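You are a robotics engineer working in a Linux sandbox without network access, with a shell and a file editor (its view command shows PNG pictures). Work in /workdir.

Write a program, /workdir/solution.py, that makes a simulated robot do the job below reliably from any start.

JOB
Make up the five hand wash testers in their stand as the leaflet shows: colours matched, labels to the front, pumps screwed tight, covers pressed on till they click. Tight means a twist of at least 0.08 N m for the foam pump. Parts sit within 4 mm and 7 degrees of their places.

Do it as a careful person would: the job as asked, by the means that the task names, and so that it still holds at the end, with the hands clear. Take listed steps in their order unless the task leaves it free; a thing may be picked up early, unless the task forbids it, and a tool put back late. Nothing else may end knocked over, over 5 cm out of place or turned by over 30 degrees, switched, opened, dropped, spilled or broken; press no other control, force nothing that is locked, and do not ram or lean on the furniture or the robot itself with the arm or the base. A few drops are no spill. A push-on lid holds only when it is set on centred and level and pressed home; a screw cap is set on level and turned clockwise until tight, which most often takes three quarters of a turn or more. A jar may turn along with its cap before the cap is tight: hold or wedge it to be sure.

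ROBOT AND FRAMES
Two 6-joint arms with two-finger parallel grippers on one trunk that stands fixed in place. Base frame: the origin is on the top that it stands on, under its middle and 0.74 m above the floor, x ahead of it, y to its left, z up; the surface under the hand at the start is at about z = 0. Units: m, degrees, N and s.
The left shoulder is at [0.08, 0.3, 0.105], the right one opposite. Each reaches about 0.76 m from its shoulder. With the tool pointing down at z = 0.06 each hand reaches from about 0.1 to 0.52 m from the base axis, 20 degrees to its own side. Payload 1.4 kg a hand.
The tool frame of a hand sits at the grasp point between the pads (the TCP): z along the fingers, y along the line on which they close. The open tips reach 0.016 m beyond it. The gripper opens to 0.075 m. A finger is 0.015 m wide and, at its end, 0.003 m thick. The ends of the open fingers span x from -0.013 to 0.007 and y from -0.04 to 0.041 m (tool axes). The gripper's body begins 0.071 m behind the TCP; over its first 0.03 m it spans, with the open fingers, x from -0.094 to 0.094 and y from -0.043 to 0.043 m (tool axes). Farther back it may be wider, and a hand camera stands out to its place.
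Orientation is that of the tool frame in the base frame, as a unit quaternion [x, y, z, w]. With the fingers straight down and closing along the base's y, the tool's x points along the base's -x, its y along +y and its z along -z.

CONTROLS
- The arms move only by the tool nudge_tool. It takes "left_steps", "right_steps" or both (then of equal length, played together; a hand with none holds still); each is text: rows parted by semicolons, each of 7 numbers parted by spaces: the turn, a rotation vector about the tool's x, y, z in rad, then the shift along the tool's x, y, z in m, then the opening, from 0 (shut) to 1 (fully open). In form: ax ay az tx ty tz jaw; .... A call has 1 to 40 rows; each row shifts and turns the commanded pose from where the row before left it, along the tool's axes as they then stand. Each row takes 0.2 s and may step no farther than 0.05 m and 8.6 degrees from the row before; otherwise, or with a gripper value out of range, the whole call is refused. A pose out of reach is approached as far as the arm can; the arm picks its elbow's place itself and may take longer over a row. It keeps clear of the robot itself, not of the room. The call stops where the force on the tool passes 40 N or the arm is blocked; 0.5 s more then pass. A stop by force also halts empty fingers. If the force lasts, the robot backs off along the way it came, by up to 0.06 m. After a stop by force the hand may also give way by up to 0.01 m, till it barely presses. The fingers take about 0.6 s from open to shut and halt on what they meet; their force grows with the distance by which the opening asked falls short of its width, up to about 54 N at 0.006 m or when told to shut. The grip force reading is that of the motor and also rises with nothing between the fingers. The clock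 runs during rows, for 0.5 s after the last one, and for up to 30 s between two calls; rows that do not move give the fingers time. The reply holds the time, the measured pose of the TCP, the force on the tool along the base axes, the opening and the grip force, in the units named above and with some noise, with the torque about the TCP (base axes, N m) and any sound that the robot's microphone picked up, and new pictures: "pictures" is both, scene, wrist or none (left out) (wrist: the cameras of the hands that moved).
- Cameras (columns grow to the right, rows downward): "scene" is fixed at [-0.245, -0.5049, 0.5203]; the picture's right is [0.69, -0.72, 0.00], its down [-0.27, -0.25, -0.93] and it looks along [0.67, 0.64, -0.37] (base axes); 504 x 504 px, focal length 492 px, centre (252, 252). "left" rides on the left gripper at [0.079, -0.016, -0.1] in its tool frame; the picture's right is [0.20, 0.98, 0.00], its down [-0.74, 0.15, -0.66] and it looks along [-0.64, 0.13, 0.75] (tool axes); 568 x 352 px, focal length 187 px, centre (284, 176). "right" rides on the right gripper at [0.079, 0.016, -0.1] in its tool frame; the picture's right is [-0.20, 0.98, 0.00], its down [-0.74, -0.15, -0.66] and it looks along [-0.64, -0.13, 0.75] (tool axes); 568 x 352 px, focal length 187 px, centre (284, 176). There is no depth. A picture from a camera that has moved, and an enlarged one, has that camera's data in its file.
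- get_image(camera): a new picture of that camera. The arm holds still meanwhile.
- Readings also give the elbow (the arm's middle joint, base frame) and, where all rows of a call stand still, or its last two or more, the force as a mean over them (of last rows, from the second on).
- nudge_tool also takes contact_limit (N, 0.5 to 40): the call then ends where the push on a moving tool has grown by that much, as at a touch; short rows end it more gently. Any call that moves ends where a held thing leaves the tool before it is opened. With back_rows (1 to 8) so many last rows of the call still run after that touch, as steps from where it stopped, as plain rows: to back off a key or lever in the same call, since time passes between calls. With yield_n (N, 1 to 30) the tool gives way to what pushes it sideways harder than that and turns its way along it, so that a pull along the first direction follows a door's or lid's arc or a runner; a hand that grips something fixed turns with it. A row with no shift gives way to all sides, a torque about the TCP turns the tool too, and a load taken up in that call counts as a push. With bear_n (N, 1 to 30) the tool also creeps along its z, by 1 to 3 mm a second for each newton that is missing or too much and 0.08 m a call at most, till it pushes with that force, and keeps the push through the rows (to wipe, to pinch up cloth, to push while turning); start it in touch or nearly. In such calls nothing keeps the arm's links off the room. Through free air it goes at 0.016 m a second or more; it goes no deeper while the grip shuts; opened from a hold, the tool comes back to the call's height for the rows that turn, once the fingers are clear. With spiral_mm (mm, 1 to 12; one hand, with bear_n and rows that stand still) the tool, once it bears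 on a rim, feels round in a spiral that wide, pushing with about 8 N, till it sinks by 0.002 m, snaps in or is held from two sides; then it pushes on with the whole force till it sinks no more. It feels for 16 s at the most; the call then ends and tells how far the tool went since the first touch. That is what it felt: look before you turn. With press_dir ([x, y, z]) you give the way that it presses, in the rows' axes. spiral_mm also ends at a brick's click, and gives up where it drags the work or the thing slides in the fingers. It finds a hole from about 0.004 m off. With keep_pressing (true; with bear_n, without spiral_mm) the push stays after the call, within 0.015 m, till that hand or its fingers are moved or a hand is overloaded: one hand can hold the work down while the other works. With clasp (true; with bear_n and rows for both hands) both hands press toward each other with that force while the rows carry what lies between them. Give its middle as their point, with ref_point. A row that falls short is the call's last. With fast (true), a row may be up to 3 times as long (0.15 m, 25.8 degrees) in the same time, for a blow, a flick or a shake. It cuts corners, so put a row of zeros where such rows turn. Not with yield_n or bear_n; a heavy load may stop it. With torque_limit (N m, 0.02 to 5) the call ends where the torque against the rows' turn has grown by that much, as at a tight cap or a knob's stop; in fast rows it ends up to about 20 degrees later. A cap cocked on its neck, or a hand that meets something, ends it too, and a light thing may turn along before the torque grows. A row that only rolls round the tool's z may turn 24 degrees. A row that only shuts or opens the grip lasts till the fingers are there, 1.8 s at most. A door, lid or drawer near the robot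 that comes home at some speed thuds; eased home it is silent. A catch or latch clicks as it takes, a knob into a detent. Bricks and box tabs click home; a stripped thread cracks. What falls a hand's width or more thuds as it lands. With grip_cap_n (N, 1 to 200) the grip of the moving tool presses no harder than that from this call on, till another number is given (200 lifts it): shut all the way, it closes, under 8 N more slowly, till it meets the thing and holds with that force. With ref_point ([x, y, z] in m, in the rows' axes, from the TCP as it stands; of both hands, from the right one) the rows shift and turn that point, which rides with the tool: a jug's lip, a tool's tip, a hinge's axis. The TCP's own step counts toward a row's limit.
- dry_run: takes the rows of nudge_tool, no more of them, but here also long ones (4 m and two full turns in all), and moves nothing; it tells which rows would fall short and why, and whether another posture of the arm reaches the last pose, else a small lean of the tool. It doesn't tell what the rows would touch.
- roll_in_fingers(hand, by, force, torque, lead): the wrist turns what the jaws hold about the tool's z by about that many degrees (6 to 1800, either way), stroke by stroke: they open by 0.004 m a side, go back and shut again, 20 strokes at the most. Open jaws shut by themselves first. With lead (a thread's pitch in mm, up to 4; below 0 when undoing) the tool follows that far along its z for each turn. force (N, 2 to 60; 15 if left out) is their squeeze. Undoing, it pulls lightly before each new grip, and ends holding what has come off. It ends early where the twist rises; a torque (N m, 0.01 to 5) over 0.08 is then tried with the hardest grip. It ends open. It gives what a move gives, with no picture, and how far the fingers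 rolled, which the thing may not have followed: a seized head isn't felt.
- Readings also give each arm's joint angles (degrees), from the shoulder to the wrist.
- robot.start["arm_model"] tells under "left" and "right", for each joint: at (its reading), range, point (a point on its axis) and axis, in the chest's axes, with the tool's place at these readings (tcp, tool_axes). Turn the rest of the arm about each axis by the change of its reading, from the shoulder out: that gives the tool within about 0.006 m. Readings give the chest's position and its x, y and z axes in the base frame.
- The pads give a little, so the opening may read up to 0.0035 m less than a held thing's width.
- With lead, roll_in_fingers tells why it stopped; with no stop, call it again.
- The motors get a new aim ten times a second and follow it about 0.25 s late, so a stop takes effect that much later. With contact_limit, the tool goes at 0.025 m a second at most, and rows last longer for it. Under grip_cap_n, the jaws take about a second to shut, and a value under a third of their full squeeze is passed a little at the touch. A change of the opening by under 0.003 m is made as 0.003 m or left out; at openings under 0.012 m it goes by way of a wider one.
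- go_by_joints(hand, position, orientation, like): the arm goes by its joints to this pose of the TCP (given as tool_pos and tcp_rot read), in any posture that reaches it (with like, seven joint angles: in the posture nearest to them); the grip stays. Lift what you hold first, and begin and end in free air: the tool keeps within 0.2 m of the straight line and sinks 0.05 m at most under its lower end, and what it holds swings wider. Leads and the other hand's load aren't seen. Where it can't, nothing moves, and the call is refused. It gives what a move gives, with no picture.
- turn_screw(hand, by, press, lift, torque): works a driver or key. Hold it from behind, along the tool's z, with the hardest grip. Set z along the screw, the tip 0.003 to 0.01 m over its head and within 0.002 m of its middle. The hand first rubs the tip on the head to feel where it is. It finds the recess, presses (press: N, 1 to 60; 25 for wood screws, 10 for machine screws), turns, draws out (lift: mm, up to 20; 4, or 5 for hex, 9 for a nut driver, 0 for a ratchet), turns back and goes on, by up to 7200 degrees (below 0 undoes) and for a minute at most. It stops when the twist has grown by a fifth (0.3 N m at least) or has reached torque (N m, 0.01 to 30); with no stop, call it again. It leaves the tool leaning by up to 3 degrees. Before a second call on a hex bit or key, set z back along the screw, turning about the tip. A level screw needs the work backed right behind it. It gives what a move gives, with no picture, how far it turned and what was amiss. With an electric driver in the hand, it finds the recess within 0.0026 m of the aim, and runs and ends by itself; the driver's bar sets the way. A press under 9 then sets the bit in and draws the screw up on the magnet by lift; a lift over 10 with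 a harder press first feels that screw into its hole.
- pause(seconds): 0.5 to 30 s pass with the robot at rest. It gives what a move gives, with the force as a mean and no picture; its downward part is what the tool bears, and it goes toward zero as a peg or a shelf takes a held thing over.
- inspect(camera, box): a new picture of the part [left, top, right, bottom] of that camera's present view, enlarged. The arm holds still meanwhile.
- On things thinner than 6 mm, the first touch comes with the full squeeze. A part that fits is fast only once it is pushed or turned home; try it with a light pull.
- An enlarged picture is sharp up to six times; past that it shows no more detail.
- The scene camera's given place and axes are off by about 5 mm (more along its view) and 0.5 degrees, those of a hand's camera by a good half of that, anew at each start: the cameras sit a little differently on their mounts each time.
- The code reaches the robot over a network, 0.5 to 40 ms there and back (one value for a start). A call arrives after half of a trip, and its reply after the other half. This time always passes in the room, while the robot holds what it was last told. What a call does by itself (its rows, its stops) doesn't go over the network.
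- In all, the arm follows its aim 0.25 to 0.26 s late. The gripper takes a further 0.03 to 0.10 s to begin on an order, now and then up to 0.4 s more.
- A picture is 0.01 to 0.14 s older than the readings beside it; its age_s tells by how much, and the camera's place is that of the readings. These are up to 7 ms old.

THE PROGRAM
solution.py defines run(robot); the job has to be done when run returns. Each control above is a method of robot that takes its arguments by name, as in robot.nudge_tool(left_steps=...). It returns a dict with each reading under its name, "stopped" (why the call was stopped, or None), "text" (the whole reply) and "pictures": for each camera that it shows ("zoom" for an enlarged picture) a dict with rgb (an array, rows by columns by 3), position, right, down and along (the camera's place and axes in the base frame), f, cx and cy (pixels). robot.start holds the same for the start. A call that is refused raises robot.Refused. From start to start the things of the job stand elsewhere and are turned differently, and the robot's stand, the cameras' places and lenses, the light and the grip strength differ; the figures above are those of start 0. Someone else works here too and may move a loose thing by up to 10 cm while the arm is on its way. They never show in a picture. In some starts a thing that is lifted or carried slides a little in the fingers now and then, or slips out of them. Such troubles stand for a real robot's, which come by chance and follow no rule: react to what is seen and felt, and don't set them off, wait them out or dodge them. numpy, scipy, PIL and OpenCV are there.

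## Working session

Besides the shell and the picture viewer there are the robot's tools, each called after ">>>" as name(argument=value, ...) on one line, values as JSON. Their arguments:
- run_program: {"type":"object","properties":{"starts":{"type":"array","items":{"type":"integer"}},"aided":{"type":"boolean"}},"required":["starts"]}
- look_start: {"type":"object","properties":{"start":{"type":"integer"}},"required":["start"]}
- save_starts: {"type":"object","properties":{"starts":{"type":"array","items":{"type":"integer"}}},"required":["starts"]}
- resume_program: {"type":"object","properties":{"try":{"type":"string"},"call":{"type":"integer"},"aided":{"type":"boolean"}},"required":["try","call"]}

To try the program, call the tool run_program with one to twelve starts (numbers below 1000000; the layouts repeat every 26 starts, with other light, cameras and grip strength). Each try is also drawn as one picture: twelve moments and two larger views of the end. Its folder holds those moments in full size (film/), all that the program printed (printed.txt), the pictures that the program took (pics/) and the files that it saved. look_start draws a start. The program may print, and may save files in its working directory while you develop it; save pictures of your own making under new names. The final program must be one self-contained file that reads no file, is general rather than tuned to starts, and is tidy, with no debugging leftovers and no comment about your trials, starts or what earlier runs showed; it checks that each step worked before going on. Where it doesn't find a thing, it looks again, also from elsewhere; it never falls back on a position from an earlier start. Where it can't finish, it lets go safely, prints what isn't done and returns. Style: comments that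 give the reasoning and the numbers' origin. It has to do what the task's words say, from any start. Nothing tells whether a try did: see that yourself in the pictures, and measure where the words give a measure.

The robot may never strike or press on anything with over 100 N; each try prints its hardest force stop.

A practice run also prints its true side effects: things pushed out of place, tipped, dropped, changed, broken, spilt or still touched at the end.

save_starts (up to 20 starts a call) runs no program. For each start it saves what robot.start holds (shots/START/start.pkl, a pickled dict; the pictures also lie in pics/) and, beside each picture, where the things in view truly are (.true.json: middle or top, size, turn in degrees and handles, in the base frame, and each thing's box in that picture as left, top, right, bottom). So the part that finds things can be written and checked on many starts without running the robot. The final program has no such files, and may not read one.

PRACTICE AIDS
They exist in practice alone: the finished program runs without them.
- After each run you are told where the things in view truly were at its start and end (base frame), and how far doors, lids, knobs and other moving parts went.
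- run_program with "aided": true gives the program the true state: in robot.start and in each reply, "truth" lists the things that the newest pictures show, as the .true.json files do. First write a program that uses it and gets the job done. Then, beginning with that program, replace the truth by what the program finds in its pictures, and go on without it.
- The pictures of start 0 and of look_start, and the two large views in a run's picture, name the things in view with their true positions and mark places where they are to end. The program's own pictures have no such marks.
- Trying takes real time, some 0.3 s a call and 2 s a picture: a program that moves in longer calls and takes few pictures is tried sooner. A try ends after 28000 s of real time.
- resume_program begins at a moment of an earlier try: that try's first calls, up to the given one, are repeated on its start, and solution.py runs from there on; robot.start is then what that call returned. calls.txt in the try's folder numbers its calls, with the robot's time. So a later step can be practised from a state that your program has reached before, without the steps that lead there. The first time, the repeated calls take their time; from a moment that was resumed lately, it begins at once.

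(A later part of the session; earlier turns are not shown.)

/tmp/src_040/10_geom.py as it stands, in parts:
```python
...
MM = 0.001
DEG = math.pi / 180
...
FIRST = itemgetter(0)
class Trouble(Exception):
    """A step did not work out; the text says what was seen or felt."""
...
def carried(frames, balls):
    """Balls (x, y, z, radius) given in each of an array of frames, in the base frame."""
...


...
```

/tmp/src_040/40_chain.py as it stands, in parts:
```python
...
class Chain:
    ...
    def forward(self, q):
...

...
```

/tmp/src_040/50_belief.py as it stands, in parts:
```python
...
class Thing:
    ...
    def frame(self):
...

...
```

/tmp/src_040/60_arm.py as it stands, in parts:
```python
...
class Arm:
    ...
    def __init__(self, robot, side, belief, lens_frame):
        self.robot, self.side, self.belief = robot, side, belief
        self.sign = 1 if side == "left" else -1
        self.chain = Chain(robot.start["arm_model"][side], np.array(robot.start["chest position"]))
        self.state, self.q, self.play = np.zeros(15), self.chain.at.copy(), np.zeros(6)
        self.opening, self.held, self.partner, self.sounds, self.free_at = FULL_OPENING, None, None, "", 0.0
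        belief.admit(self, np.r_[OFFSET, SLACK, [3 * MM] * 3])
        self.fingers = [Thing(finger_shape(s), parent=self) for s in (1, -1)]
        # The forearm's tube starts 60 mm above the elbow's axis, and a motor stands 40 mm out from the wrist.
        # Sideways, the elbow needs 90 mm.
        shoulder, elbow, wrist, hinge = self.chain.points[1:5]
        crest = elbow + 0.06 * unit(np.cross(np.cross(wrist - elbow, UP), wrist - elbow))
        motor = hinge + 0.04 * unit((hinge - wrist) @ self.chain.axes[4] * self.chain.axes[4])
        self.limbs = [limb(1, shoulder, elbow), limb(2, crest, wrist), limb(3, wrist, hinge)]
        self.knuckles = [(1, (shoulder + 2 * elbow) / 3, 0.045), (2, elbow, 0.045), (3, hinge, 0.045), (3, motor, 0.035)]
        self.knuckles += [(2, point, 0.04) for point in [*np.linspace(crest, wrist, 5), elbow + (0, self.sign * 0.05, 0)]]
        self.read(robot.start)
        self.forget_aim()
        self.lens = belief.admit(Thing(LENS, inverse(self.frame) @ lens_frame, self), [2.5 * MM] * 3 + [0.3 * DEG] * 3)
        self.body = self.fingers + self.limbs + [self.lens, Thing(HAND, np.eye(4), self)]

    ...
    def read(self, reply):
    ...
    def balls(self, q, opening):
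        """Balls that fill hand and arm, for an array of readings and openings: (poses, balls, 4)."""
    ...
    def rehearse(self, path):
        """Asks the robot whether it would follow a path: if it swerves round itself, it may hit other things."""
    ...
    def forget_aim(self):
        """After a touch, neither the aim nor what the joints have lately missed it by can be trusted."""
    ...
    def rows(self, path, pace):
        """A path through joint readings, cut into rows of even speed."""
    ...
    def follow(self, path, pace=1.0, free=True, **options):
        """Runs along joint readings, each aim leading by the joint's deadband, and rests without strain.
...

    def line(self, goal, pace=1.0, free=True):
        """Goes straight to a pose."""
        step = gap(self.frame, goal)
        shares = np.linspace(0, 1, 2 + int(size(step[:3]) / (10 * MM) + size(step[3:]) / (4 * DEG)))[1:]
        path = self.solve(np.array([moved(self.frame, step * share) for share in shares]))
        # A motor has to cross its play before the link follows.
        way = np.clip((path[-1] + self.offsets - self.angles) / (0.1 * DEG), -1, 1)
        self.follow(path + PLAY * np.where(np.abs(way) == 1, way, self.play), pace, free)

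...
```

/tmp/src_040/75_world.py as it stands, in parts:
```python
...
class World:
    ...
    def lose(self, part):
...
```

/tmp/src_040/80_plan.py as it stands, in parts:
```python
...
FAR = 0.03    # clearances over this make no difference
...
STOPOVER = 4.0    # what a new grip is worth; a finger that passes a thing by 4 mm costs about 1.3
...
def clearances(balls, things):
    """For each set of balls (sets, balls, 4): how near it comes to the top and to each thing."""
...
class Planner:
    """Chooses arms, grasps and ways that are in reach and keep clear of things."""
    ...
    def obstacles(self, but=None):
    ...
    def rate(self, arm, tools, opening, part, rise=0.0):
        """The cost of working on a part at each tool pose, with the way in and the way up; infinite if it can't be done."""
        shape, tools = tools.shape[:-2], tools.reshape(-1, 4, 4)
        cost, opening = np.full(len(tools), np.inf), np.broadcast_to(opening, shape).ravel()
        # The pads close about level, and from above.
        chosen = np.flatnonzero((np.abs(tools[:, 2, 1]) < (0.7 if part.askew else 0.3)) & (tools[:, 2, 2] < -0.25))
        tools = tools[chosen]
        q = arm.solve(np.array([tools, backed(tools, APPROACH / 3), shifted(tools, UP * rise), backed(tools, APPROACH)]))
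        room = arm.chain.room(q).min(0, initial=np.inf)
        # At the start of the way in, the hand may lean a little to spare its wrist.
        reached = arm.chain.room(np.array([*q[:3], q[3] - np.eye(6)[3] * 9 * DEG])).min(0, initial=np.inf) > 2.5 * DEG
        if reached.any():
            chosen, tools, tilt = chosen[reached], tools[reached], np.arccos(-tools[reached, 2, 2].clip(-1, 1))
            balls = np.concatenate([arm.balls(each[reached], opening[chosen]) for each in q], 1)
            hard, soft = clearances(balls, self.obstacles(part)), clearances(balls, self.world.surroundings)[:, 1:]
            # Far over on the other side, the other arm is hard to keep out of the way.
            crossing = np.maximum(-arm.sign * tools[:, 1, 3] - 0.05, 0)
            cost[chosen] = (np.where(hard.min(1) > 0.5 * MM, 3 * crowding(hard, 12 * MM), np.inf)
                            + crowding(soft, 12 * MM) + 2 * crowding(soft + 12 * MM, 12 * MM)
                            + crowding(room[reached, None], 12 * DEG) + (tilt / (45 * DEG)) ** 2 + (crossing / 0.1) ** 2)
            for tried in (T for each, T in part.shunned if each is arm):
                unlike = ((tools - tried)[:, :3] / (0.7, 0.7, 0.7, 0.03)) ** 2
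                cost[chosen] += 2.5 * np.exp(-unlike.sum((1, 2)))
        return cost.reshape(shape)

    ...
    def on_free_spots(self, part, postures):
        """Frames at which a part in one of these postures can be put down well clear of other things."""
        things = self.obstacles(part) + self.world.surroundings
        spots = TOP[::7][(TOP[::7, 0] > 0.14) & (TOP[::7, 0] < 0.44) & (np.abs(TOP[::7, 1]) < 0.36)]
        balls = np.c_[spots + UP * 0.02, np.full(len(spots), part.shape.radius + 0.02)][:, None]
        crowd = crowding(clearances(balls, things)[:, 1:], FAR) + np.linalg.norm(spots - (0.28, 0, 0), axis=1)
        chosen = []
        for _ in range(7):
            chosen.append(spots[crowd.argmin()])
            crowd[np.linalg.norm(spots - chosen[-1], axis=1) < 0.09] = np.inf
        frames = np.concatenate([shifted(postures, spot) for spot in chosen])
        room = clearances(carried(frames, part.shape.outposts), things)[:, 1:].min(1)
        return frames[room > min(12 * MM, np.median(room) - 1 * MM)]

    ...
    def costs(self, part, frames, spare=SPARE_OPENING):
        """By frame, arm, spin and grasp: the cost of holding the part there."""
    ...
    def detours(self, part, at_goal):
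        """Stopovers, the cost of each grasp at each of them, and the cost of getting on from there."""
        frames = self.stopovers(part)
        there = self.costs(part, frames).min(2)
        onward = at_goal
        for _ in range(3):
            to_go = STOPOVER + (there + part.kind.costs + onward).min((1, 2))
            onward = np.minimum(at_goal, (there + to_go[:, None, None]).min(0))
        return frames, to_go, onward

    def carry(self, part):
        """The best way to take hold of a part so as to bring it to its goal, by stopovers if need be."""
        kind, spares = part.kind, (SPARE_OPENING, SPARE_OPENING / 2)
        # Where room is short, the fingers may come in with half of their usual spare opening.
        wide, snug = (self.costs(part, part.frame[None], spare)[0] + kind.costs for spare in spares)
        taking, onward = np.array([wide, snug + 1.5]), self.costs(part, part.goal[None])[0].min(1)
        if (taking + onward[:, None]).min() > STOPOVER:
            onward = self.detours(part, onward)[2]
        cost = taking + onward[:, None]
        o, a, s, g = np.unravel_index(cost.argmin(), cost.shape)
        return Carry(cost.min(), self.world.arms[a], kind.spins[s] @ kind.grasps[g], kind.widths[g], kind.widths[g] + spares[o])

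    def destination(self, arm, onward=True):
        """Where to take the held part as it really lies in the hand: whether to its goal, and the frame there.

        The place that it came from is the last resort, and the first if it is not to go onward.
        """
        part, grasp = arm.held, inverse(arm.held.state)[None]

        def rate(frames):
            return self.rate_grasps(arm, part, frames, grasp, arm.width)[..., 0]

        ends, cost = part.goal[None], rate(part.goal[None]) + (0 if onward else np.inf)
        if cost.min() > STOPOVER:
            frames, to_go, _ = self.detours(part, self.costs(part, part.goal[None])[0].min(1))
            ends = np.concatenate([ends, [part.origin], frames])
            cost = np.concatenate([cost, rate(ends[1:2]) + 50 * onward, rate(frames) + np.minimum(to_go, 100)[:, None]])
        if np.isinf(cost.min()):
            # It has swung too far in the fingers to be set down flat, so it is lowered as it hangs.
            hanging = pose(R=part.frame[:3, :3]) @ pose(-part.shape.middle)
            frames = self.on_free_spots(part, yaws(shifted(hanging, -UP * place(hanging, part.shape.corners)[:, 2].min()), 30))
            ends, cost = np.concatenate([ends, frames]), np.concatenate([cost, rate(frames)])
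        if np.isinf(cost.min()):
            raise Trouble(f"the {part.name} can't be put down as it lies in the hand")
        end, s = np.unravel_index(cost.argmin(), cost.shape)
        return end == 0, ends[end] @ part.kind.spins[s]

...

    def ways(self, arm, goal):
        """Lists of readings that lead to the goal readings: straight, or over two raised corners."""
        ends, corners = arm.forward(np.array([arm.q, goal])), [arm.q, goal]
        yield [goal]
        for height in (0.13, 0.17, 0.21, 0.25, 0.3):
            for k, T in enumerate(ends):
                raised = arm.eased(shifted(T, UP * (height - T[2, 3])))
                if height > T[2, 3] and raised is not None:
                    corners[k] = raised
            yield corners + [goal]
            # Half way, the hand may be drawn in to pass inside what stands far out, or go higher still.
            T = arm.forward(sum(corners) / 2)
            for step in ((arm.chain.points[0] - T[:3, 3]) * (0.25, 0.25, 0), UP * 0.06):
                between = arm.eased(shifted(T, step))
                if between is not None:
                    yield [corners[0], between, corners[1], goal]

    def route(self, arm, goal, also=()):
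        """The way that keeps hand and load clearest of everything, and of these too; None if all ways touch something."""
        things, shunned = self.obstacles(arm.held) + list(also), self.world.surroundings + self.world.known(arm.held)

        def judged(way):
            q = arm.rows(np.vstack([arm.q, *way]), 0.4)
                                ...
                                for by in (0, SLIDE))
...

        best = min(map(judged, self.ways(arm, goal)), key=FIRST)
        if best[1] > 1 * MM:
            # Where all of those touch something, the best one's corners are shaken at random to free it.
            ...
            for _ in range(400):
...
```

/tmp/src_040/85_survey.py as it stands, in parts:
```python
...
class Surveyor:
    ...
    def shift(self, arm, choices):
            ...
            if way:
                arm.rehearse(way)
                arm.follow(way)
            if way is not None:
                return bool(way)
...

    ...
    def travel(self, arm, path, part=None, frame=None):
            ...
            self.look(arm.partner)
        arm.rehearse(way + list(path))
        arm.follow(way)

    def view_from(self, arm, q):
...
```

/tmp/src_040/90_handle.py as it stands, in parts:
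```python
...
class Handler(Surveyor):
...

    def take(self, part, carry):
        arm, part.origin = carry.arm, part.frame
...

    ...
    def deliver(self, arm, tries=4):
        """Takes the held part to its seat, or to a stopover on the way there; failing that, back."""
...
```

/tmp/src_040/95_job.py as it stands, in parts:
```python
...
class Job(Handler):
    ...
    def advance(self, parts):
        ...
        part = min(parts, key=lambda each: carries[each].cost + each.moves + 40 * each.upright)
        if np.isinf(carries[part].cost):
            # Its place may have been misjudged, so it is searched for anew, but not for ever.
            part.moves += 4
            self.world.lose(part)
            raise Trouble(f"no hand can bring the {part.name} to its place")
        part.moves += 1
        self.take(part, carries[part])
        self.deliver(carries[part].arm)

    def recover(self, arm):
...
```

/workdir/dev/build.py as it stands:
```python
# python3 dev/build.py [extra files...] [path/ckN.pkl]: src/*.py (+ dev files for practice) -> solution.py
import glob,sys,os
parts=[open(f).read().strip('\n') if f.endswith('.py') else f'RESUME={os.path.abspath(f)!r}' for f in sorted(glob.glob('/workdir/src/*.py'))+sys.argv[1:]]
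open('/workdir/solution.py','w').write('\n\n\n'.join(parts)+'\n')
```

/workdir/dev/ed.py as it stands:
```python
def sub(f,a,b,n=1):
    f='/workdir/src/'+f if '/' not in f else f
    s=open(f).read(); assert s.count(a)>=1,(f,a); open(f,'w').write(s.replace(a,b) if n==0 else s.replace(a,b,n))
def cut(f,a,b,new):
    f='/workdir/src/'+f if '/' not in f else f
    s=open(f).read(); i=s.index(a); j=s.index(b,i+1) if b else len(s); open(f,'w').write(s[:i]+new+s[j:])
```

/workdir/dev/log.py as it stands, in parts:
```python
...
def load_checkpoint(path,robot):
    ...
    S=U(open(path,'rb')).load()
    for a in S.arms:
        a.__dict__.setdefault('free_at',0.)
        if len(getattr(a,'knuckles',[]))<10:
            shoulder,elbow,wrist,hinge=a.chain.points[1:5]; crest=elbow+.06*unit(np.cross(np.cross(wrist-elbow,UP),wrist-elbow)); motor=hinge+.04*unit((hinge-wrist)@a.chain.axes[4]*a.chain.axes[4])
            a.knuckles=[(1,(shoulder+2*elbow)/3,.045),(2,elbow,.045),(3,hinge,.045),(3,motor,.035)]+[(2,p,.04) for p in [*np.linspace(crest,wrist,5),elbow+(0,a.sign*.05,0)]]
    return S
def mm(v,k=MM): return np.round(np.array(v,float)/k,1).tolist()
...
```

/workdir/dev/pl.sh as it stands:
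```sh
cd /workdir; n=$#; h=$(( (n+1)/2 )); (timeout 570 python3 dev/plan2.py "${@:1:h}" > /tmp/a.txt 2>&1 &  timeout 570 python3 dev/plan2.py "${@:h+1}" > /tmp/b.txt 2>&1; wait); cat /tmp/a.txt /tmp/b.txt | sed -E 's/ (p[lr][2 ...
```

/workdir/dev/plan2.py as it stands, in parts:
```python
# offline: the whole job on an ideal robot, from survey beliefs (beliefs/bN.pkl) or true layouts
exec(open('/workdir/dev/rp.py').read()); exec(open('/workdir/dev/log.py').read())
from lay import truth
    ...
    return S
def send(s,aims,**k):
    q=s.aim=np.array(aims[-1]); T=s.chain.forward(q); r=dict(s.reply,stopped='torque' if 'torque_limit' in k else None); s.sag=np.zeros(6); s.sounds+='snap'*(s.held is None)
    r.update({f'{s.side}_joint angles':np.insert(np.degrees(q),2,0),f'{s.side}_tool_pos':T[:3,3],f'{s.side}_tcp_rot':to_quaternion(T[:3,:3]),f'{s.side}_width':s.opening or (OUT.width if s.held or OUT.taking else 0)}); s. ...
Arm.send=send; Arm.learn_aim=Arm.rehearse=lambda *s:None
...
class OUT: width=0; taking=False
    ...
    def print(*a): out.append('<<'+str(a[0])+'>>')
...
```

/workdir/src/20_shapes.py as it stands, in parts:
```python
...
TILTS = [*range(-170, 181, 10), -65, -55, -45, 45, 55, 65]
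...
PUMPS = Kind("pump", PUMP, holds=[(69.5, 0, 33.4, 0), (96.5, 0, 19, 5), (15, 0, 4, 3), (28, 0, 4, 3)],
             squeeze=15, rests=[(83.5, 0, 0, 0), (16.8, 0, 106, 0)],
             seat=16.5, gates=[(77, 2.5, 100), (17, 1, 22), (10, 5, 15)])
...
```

```bash
cd /workdir && grep -n -A26 "^class Part" src/*.py | cut -d- -f3- | cut -c1-150; python3 - <<'E'
exec(open('dev/ed.py').read())
sub('60_arm.py','(2, elbow, 0.045)','(2, elbow, 0.054)')
sub('80_plan.py','''        for _ in range(7):
            chosen''','''        # More places are weighed for a part that has been giving trouble.
        for _ in range(7 + min(part.moves, 8)):
            chosen''')
sub('80_plan.py','''        there = self.costs(part, frames).min(2)
''','''        there = self.costs(part, frames).min(2)
        if part.in_the_way:
            return frames, np.zeros(len(frames)), there.min(0)
''')
sub('80_plan.py','if (taking + onward[:, None]).min() > STOPOVER:','if part.in_the_way or (taking + onward[:, None]).min() > STOPOVER:')
sub('80_plan.py','(0 if onward else np.inf)','(0 if onward and not part.in_the_way else np.inf)')
sub('95_job.py','''        if np.isinf(carries[part].cost):
            # Its place may have been misjudged, so it is searched for anew, but not for ever.
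            part.moves += 4
            self.world.lose(part)
            raise Trouble(f"no hand can bring the {part.name} to its place")
        part.moves += 1
        self.take(part, carries[part])
        self.deliver(carries[part].arm)
''','''        part.moves += 1 if np.isfinite(carries[part].cost) else 3
        if not self.move(part, carries[part]) and not self.make_room(part):
            # Its place may have been misjudged, so it is searched for anew.
            self.world.lose(part)
            raise Trouble(f"no hand can bring the {part.name} to its place")
''')
sub('90_handle.py','''    def take(self, part, carry):''','''    def move(self, part, carry):
        """Takes a part and delivers it, if there is a way."""
        if np.isfinite(carry.cost):
            self.take(part, carry)
            self.deliver(carry.arm)
        return np.isfinite(carry.cost)

    def make_room(self, part):
        """Puts aside one of the loose parts that crowd round a part; False if there is none, or none can be taken."""
        loose = [each for each in self.world.parts if each.found and each.parent is None and each is not part
                 and not (each.kind is PUMPS and each.upright)]
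        room = clearances(carried(part.frame[None], part.shape.outposts), loose)[0, 1:]
        for other in [loose[k] for k in np.argsort(room) if room[k] < FAR]:
            other.in_the_way = True
            try:
                if self.move(other, self.planner.carry(other)):
                    return True
            finally:
                other.in_the_way = False
        return False

    def take(self, part, carry):''')
E
```

```text
src/50_belief.py:29:class Part(Thing):
    """A bottle, pump or cover, which is to end at `seat` in the frame of `base`.

    `shunned` lists the arms and hand poses with which a step on it went wrong.
    """

    def __init__(self, kind, colour, base):
        super().__init__(kind.shape, np.eye(4), colour=colour, name=f"{colour} {kind.name}")
        self.kind, self.base = kind, base
        self.seat = pose((POCKET_X[colour] * (kind is BOTTLES), 0, kind.seat))
        self.fast, self.sought = False, False
        self.moves, self.fastenings, self.shunned = 0, 0, []

    @property
    def goal(self):
        return self.base.frame @ self.seat

    @property
    def placed(self):
        """Whether it is on its base; a bottle also has to be right down, with its label to the front."""
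        seated = self.state[0, 0] > 0.9 and self.state[2, 3] < self.kind.seat + 4 * MM
        return self.found and self.parent is self.base and (seated or self.kind is not BOTTLES)

    @property
    def upright(self):
        return lean_of(self.frame) < 25 * DEG
```

```bash
cd /workdir && python3 - <<'E'
exec(open('dev/ed.py').read())
sub('50_belief.py','self.fast, self.sought = False, False','self.fast = self.sought = self.in_the_way = False')
sub('dev/log.py',"    for a in S.arms:\n        a.__dict__","    for p in S.world.parts: p.__dict__.setdefault('in_the_way',False)\n    for a in S.arms:\n        a.__dict__")
sub('dev/log.py',"        if len(getattr(a,'knuckles',[]))<10:","        if 1:")
sub('dev/log.py',"(2,elbow,.045)","(2,elbow,.054)")
E
(python3 dev/t46.py p 2 43 5 7 10 13 31 42 2>&1 | cut -c1-150 > /tmp/a.txt & python3 dev/t46.py b 1 46 3 13 20 40 45 | cut -c1-150; wait; cat /tmp/a.txt)
```

```text
3 L 4 False 28s bl18.8 > bl8.6 > bl0.1 <<the left arm has no cl>> bl0.4 <<the left arm has no cl>>
13 L 4 True 31s cl0.4 > bl16.1 > br6.7 > br0.1
20 L 19 False 15s <<no hand can bring the >> <<no hand can bring the >> <<no hand can bring the >>
40 L 9 False 12s <<no hand can bring the >> <<no hand can bring the >> <<no hand can bring the >>
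45 L 1 True 40s cl3.5 > cl0.6 > bl0.1 > bl7.9 >
ok 2 of 46
5 L 15 False 12s cl0.0 > <<no hand can bring the >> <<no hand can bring the >> <<no hand can bring the >>
7 L 14 True 16s cl0.0 > <<no hand can bring the >> pr48.4 > pr43.4 home t70 s12
10 L 15 False 9s <<no hand can bring the >> <<no hand can bring the >> <<no hand can bring the >>
13 L 5 False 14s cl0.0 > <<no hand can bring the >> <<no hand can bring the >> <<no hand can bring the >>
31 L 4 False 12s <<no hand can bring the >> <<no hand can bring the >> <<no hand can bring the >>
42 L 14 True 28s <<no hand can bring the >> <<no hand can bring the >> pr61.3 > pr61.3 > pr50.8 >
ok 2 of 43
```

```bash
cd /workdir && cat > /tmp/x1.py <<'E'
_route=Planner.route
def route(s,arm,goal,also=()):
    w=_route(s,arm,goal,also)
    if w is None and not hasattr(s,'said'):
        s.said=1; things=s.obstacles(arm.held)+list(also); nm=['top']+[t.name or f'fix{k}' for k,t in enumerate(things)]
        print_(arm.side,arm.held and arm.held.name,np.round(arm.q/DEG),mm(arm.frame[:3,3]),np.round(goal/DEG),mm(arm.forward(goal)[:3,3]),'room',arm.chain.room(goal)/DEG)
        for way in list(s.ways(arm,goal))[:7]:
            q=arm.rows(np.vstack([arm.q,*way]),.4); B=arm.balls(q,.04); h=clearances(B,things); k,j=np.unravel_index(h.argmin(),h.shape)
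            b=clearances(B[k][:,None],things)[:,j].argmin(); print_('  ',len(way),nm[j],round(h.min()/MM),f'{k}/{len(q)}','ball',b-B.shape[1],'ends',mm(h[[0,-1],j]))
    return w
Planner.route=route
E
EXTRA=/tmp/x1.py python3 dev/t46.py b 1 4 3 2>&1 | cut -c1-200
```

```text
left None [136. -16. 154.  66. 140. -65.] [92.3, 121.8, 91.1] [ 73.  -5. 112.  76.  88. -48.] [140.0, 94.0, 120.0] room 11.575670692790629
   1 fix17 -77 23/38 ball -7 ends [30.0, 12.6]
   3 fix17 -72 25/41 ball -7 ends [30.0, 12.6]
   4 fix17 -60 30/42 ball -7 ends [30.0, 12.6]
   4 fix17 -61 29/42 ball -7 ends [30.0, 12.6]
   3 fix17 -71 25/44 ball -7 ends [30.0, 12.6]
   4 fix17 -54 31/45 ball -7 ends [30.0, 12.6]
   4 fix17 -55 30/46 ball -7 ends [30.0, 12.6]
3 L 4 False 29s bl18.8 > bl8.6 > bl0.1 <<the left arm has no cl>> bl0.4 <<the left arm has no cl>>
ok 0 of 4
```

```bash
cd /workdir && python3 - <<'E'
exec(open('dev/ed.py').read())
sub('80_plan.py','''    def ways(self, arm, goal):
        """Lists of readings that lead to the goal readings: straight, or over two raised corners."""
        ends, corners = arm.forward(np.array([arm.q, goal])), [arm.q, goal]''','''    def ways(self, arm, start, goal):
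        """Lists of readings that lead from one set of readings to another: straight, or over two raised corners."""
        ends, corners = arm.forward(np.array([start, goal])), [start, goal]''')
sub('80_plan.py','''        best = min(map(judged, self.ways(arm, goal)), key=FIRST)
''','''        best = min(map(judged, self.ways(arm, arm.q, goal)), key=FIRST)
        if best[1] > 1 * MM:
            # Out of a tight corner, the way by which the arm came may be the only one.
            best = min(best, *(judged(arm.trail[::-1] + way) for way in self.ways(arm, arm.trail[0], goal)), key=FIRST)
''')
sub('80_plan.py','''            crossing = np.maximum(-arm.sign * tools[:, 1, 3] - 0.05, 0)
''','''            crossing = np.maximum(-arm.sign * tools[:, 1, 3] - 0.05, 0) / 0.1
            # Swung past square, the arm has its wrist behind the pole and its elbow to the wall.
            behind = np.maximum(np.abs(q[0, reached, 0]) - 100 * DEG, 0) / (20 * DEG)
''')
sub('80_plan.py','+ (crossing / 0.1) ** 2)','+ crossing ** 2 + behind ** 2)')
sub('85_survey.py','''                arm.rehearse(way)
                arm.follow(way)
''','''                arm.go(way)
''')
sub('85_survey.py','''        arm.rehearse(way + list(path))
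        arm.follow(way)
''','''        arm.go(way, then=path)
''')
sub('60_arm.py','''    def line(self, goal''','''    def go(self, way, then=()):
        """Follows a planned way, if the robot accepts that and what is to come after it, and remembers it."""
        self.rehearse([*way, *then])
        self.trail = [self.q, *way]
        self.follow(way)

    def line(self, goal''')
sub('60_arm.py','''        self.forget_aim()
        self.lens''','''        self.forget_aim()
        self.trail = [self.q]
        self.lens''')
sub('dev/log.py',"a.__dict__.setdefault('free_at',0.)","a.__dict__.setdefault('free_at',0.); a.__dict__.setdefault('trail',[a.q])")
E
(python3 dev/t46.py b 1 4 3 2>&1 | cut -c1-150 > /tmp/c.txt;  python3 dev/plan2.py 0 2 4 6 8 10 12 14 16 20 22 24 > /tmp/a.txt 2>&1 ) & python3 dev/plan2.py 1 3 5 9 11 13 15 17 19 21 23 25 > /tmp/b.txt 2>&1; wait; cat /tmp/c.txt; cat > dev/plsum.py <<'E'
import sys,re
for l in sys.stdin:
    w=l.split(); print(w[0],*[m for m in re.findall(r'[bpc][lr](?:[89]|\d\d)\.\d\[w\d+\+\d+',l)],*re.findall(r'<<(?!All five)[^>]*>>',l)[:4],end='; ')
E
cat /tmp/a.txt /tmp/b.txt | python3 dev/plsum.py
```

```text
3 L 4 True 27s bl19.3 > bl9.1 > bl0.1
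ok 1 of 4
0; 2 pr14.9[w4+15; 4 pr16.8[w33+15; 6 br10.5[w22+15 pr16.2[w4+15; 8 pr12.2[w19+15; 10; 12 bl11.1[w22+15; 14 pr15.7[w4+15; 16; 20 pr12.6[w4+15; 22; 24 pr13.0[w4+15; 1 pr13.6[w4+15; 3 bl9.7[w22+15; 5 pr16.3[w4+15 pr8.0[w33+15; 9 bl13.8[w32+15 pr24.2[w33+8 <<the left arm has no clear way>> <<Not done: yellow cover, yellow pump>>; 11 bl8.3[w22+15 pr13.9[w4+15; 13 pl11.7[w4+15; 15 pr15.5[w19+15; 17; 19 pr14.6[w4+15; 21; 23 bl8.1[w22+15; 25 bl11.1[w22+15; 
```

```bash
cd /workdir && grep "^9 " /tmp/b.txt | sed -E 's/ roll-?0.0[0-9]//g; s/ soft\[30 30 30 30 30\]//g' | cut -c1-900; cat > /tmp/x4.py <<'E'
import sys; A=sys.argv[1:]; src=open('/workdir/dev/plan2.py').read(); a,b=src.split("for i in map(int,sys.argv[1:]):")
exec(a); print_=print; exec(open('/tmp/x1.py').read()); exec("for i in map(int,A):"+b)
E
python3 /tmp/x4.py 9 | head -9 | cut -c1-200
```

```text
9 83s br0.0 bl0.3 bl4.1[w46+8 z52 t0 hard1 soft[30 30 20 30 30]] bl6.1[w46+15 z52 t30 hard12] ->[242.0, -8.0] br0.0 bl13.8[w32+15 z52 t30 hard13 soft[ 30  30 -18  30  30]] pr24.2[w33+8 z70 t26 roll0.25 hard2 soft[ 30  30  25  -2 -10]] ->[356.0, 130.0] pl6.7[w33+15 z70 t41 hard7] home t65 <<the left arm has no clear way>> pr2.0 s9 pl2.5[w33+15 z70 t20 hard2] s8 pr2.6[w33+15 z70 t9 hard2] s12 pr4.9[w33+15 z70 t31 hard2] s12 cl0.2 cl0.4 cl0.7 cl0.9 <<Not done: yellow cover, yellow pump>>Traceback (most recent call last):
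  File "/tmp/x4.py", line 2, in <module>
    exec(a); print_=print; exec(open('/tmp/x1.py').read()); exec("for i in map(int,A):"+b)
    ~~~~^^^
  File "<string>", line 3, in <module>
ModuleNotFoundError: No module named 'lay'
```

```bash
cd /workdir && cp /tmp/x4.py dev/x4.py; python3 dev/x4.py 9 | head -9 | cut -c1-200
```

```text
left yellow pump [ 42.   5. 122.  36. 126.  73.] [351.3, 127.3, 40.5] [118. -24. 136.  84. 151. -65.] [155.5, 108.8, 210.9] room 3.6016237100008044
9 71s br0.0 bl0.3 bl4.1[w46+8 z52 t0 roll0.00 hard1 soft[30 30 20 30 30]] bl6.1[w46+15 z52 t30 roll0.00 hard12 soft[30 30 30 30 30]] ->[242.0, -8.0] br0.0 bl13.8[w32+15 z52 t30 roll0.00 hard13 soft[ 3
```

```bash
cd /workdir && sed -i 's/s.ways(arm,goal)/s.ways(arm,arm.q,goal)/' /tmp/x1.py; python3 dev/x4.py 9 | head -8 | cut -c1-200
```

```text
left yellow pump [ 42.   5. 122.  36. 126.  73.] [351.3, 127.3, 40.5] [118. -24. 136.  84. 151. -65.] [155.5, 108.8, 210.9] room 3.6016237100008044
   1 fix16 -45 56/76 ball -7 ends [30.0, 22.3]
   3 fix16 -44 63/83 ball -7 ends [30.0, 22.3]
   4 fix16 -29 55/83 ball -7 ends [30.0, 22.3]
   4 fix16 -46 63/83 ball -7 ends [30.0, 22.3]
   3 fix16 -45 66/86 ball -7 ends [30.0, 22.3]
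   4 fix16 -46 64/86 ball -7 ends [30.0, 22.3]
   3 fix16 -48 69/89 ball -7 ends [30.0, 22.3]
```

```bash
cd /workdir && python3 - <<'E'
exec(open('dev/ed.py').read())
sub('dev/plan2.py',"OUT.width if s.held or OUT.taking else 0","OUT.width if s.held or OUT.taking or any(p.parent is s for p in S.world.parts) else 0")
sub('dev/plan2.py',"def send(s,aims,**k):\n","def send(s,aims,**k):\n    S=globals().get('S') or type('X',(),{'world':type('Y',(),{'parts':[]})})\n")
E
python3 dev/plan2.py 9 | sed -E 's/ roll-?0.0[0-9]//g; s/ soft\[30 30 30 30 30\]//g' | cut -c180-1100
```

```text
w33+8 z70 t26 roll0.25 hard2 soft[ 30  30  25  -2 -10]] ->[356.0, 130.0] pl6.7[w33+15 z70 t41 hard7] home t65 <<the left arm has no clear way>> ->[356.0, 130.0] pl9.2[w33+15 z70 t41 hard7] home t65 s12 pr2.0 s9 pl2.5[w33+15 z70 t20 hard2] s8 pr2.6[w33+15 z70 t9 hard2] s12 pr4.9[w33+15 z70 t31 hard2] s12 cl0.2 cl0.3 cl0.4 cl0.7 cl0.9 <<All five testers are made up.>>
```

```bash
cd /workdir && python3 - <<'E'
exec(open('dev/ed.py').read())
sub('80_plan.py','''                    yield [corners[0], between, corners[1], goal]
''','''                    yield [corners[0], between, corners[1], goal]
            # The wrist passes the pole best while the arm is folded as it is behind it.
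            folded = max(corners, key=lambda q: abs(q[0]))
            if abs(folded[0]) > 90 * DEG:
                for swing in (45, 70):
                    yield [corners[0], np.r_[math.copysign(swing * DEG, folded[0]), folded[1:]], corners[1], goal]
''')
E
sed -i 's/\[:7\]:/[:12]:/' /tmp/x1.py; python3 dev/x4.py 9 | sed -E 's/ roll-?0.0[0-9]//g; s/ soft\[30 30 30 30 30\]//g' | cut -c1-500 | head -14
```

```text
9 84s br0.0 bl0.3 bl4.1[w46+8 z52 t0 hard1 soft[30 30 20 30 30]] bl6.1[w46+15 z52 t30 hard12] ->[242.0, -8.0] br0.0 bl13.8[w32+15 z52 t30 hard13 soft[ 30  30 -18  30  30]] pr24.2[w33+8 z70 t26 roll0.25 hard2 soft[ 30  30  25  -2 -10]] ->[356.0, 130.0] pl6.7[w33+15 z70 t41 hard7] home t65 s12 pr2.0 s9 pl2.5[w33+15 z70 t20 hard2] s8 pr2.6[w33+15 z70 t9 hard2] s12 pr4.9[w33+15 z70 t31 hard2] s12 cl0.2 cl0.3 cl0.4 cl0.7 cl0.9 <<All five testers are made up.>>
```

```bash
cd /workdir && python3 dev/build.py dev/log.py dev/full.py && rm -rf /tmp/src_041 && cp -r src /tmp/src_041
python3 -c "
import ast;ast.parse(open('/workdir/solution.py').read())"
```

```text
(no output)
```

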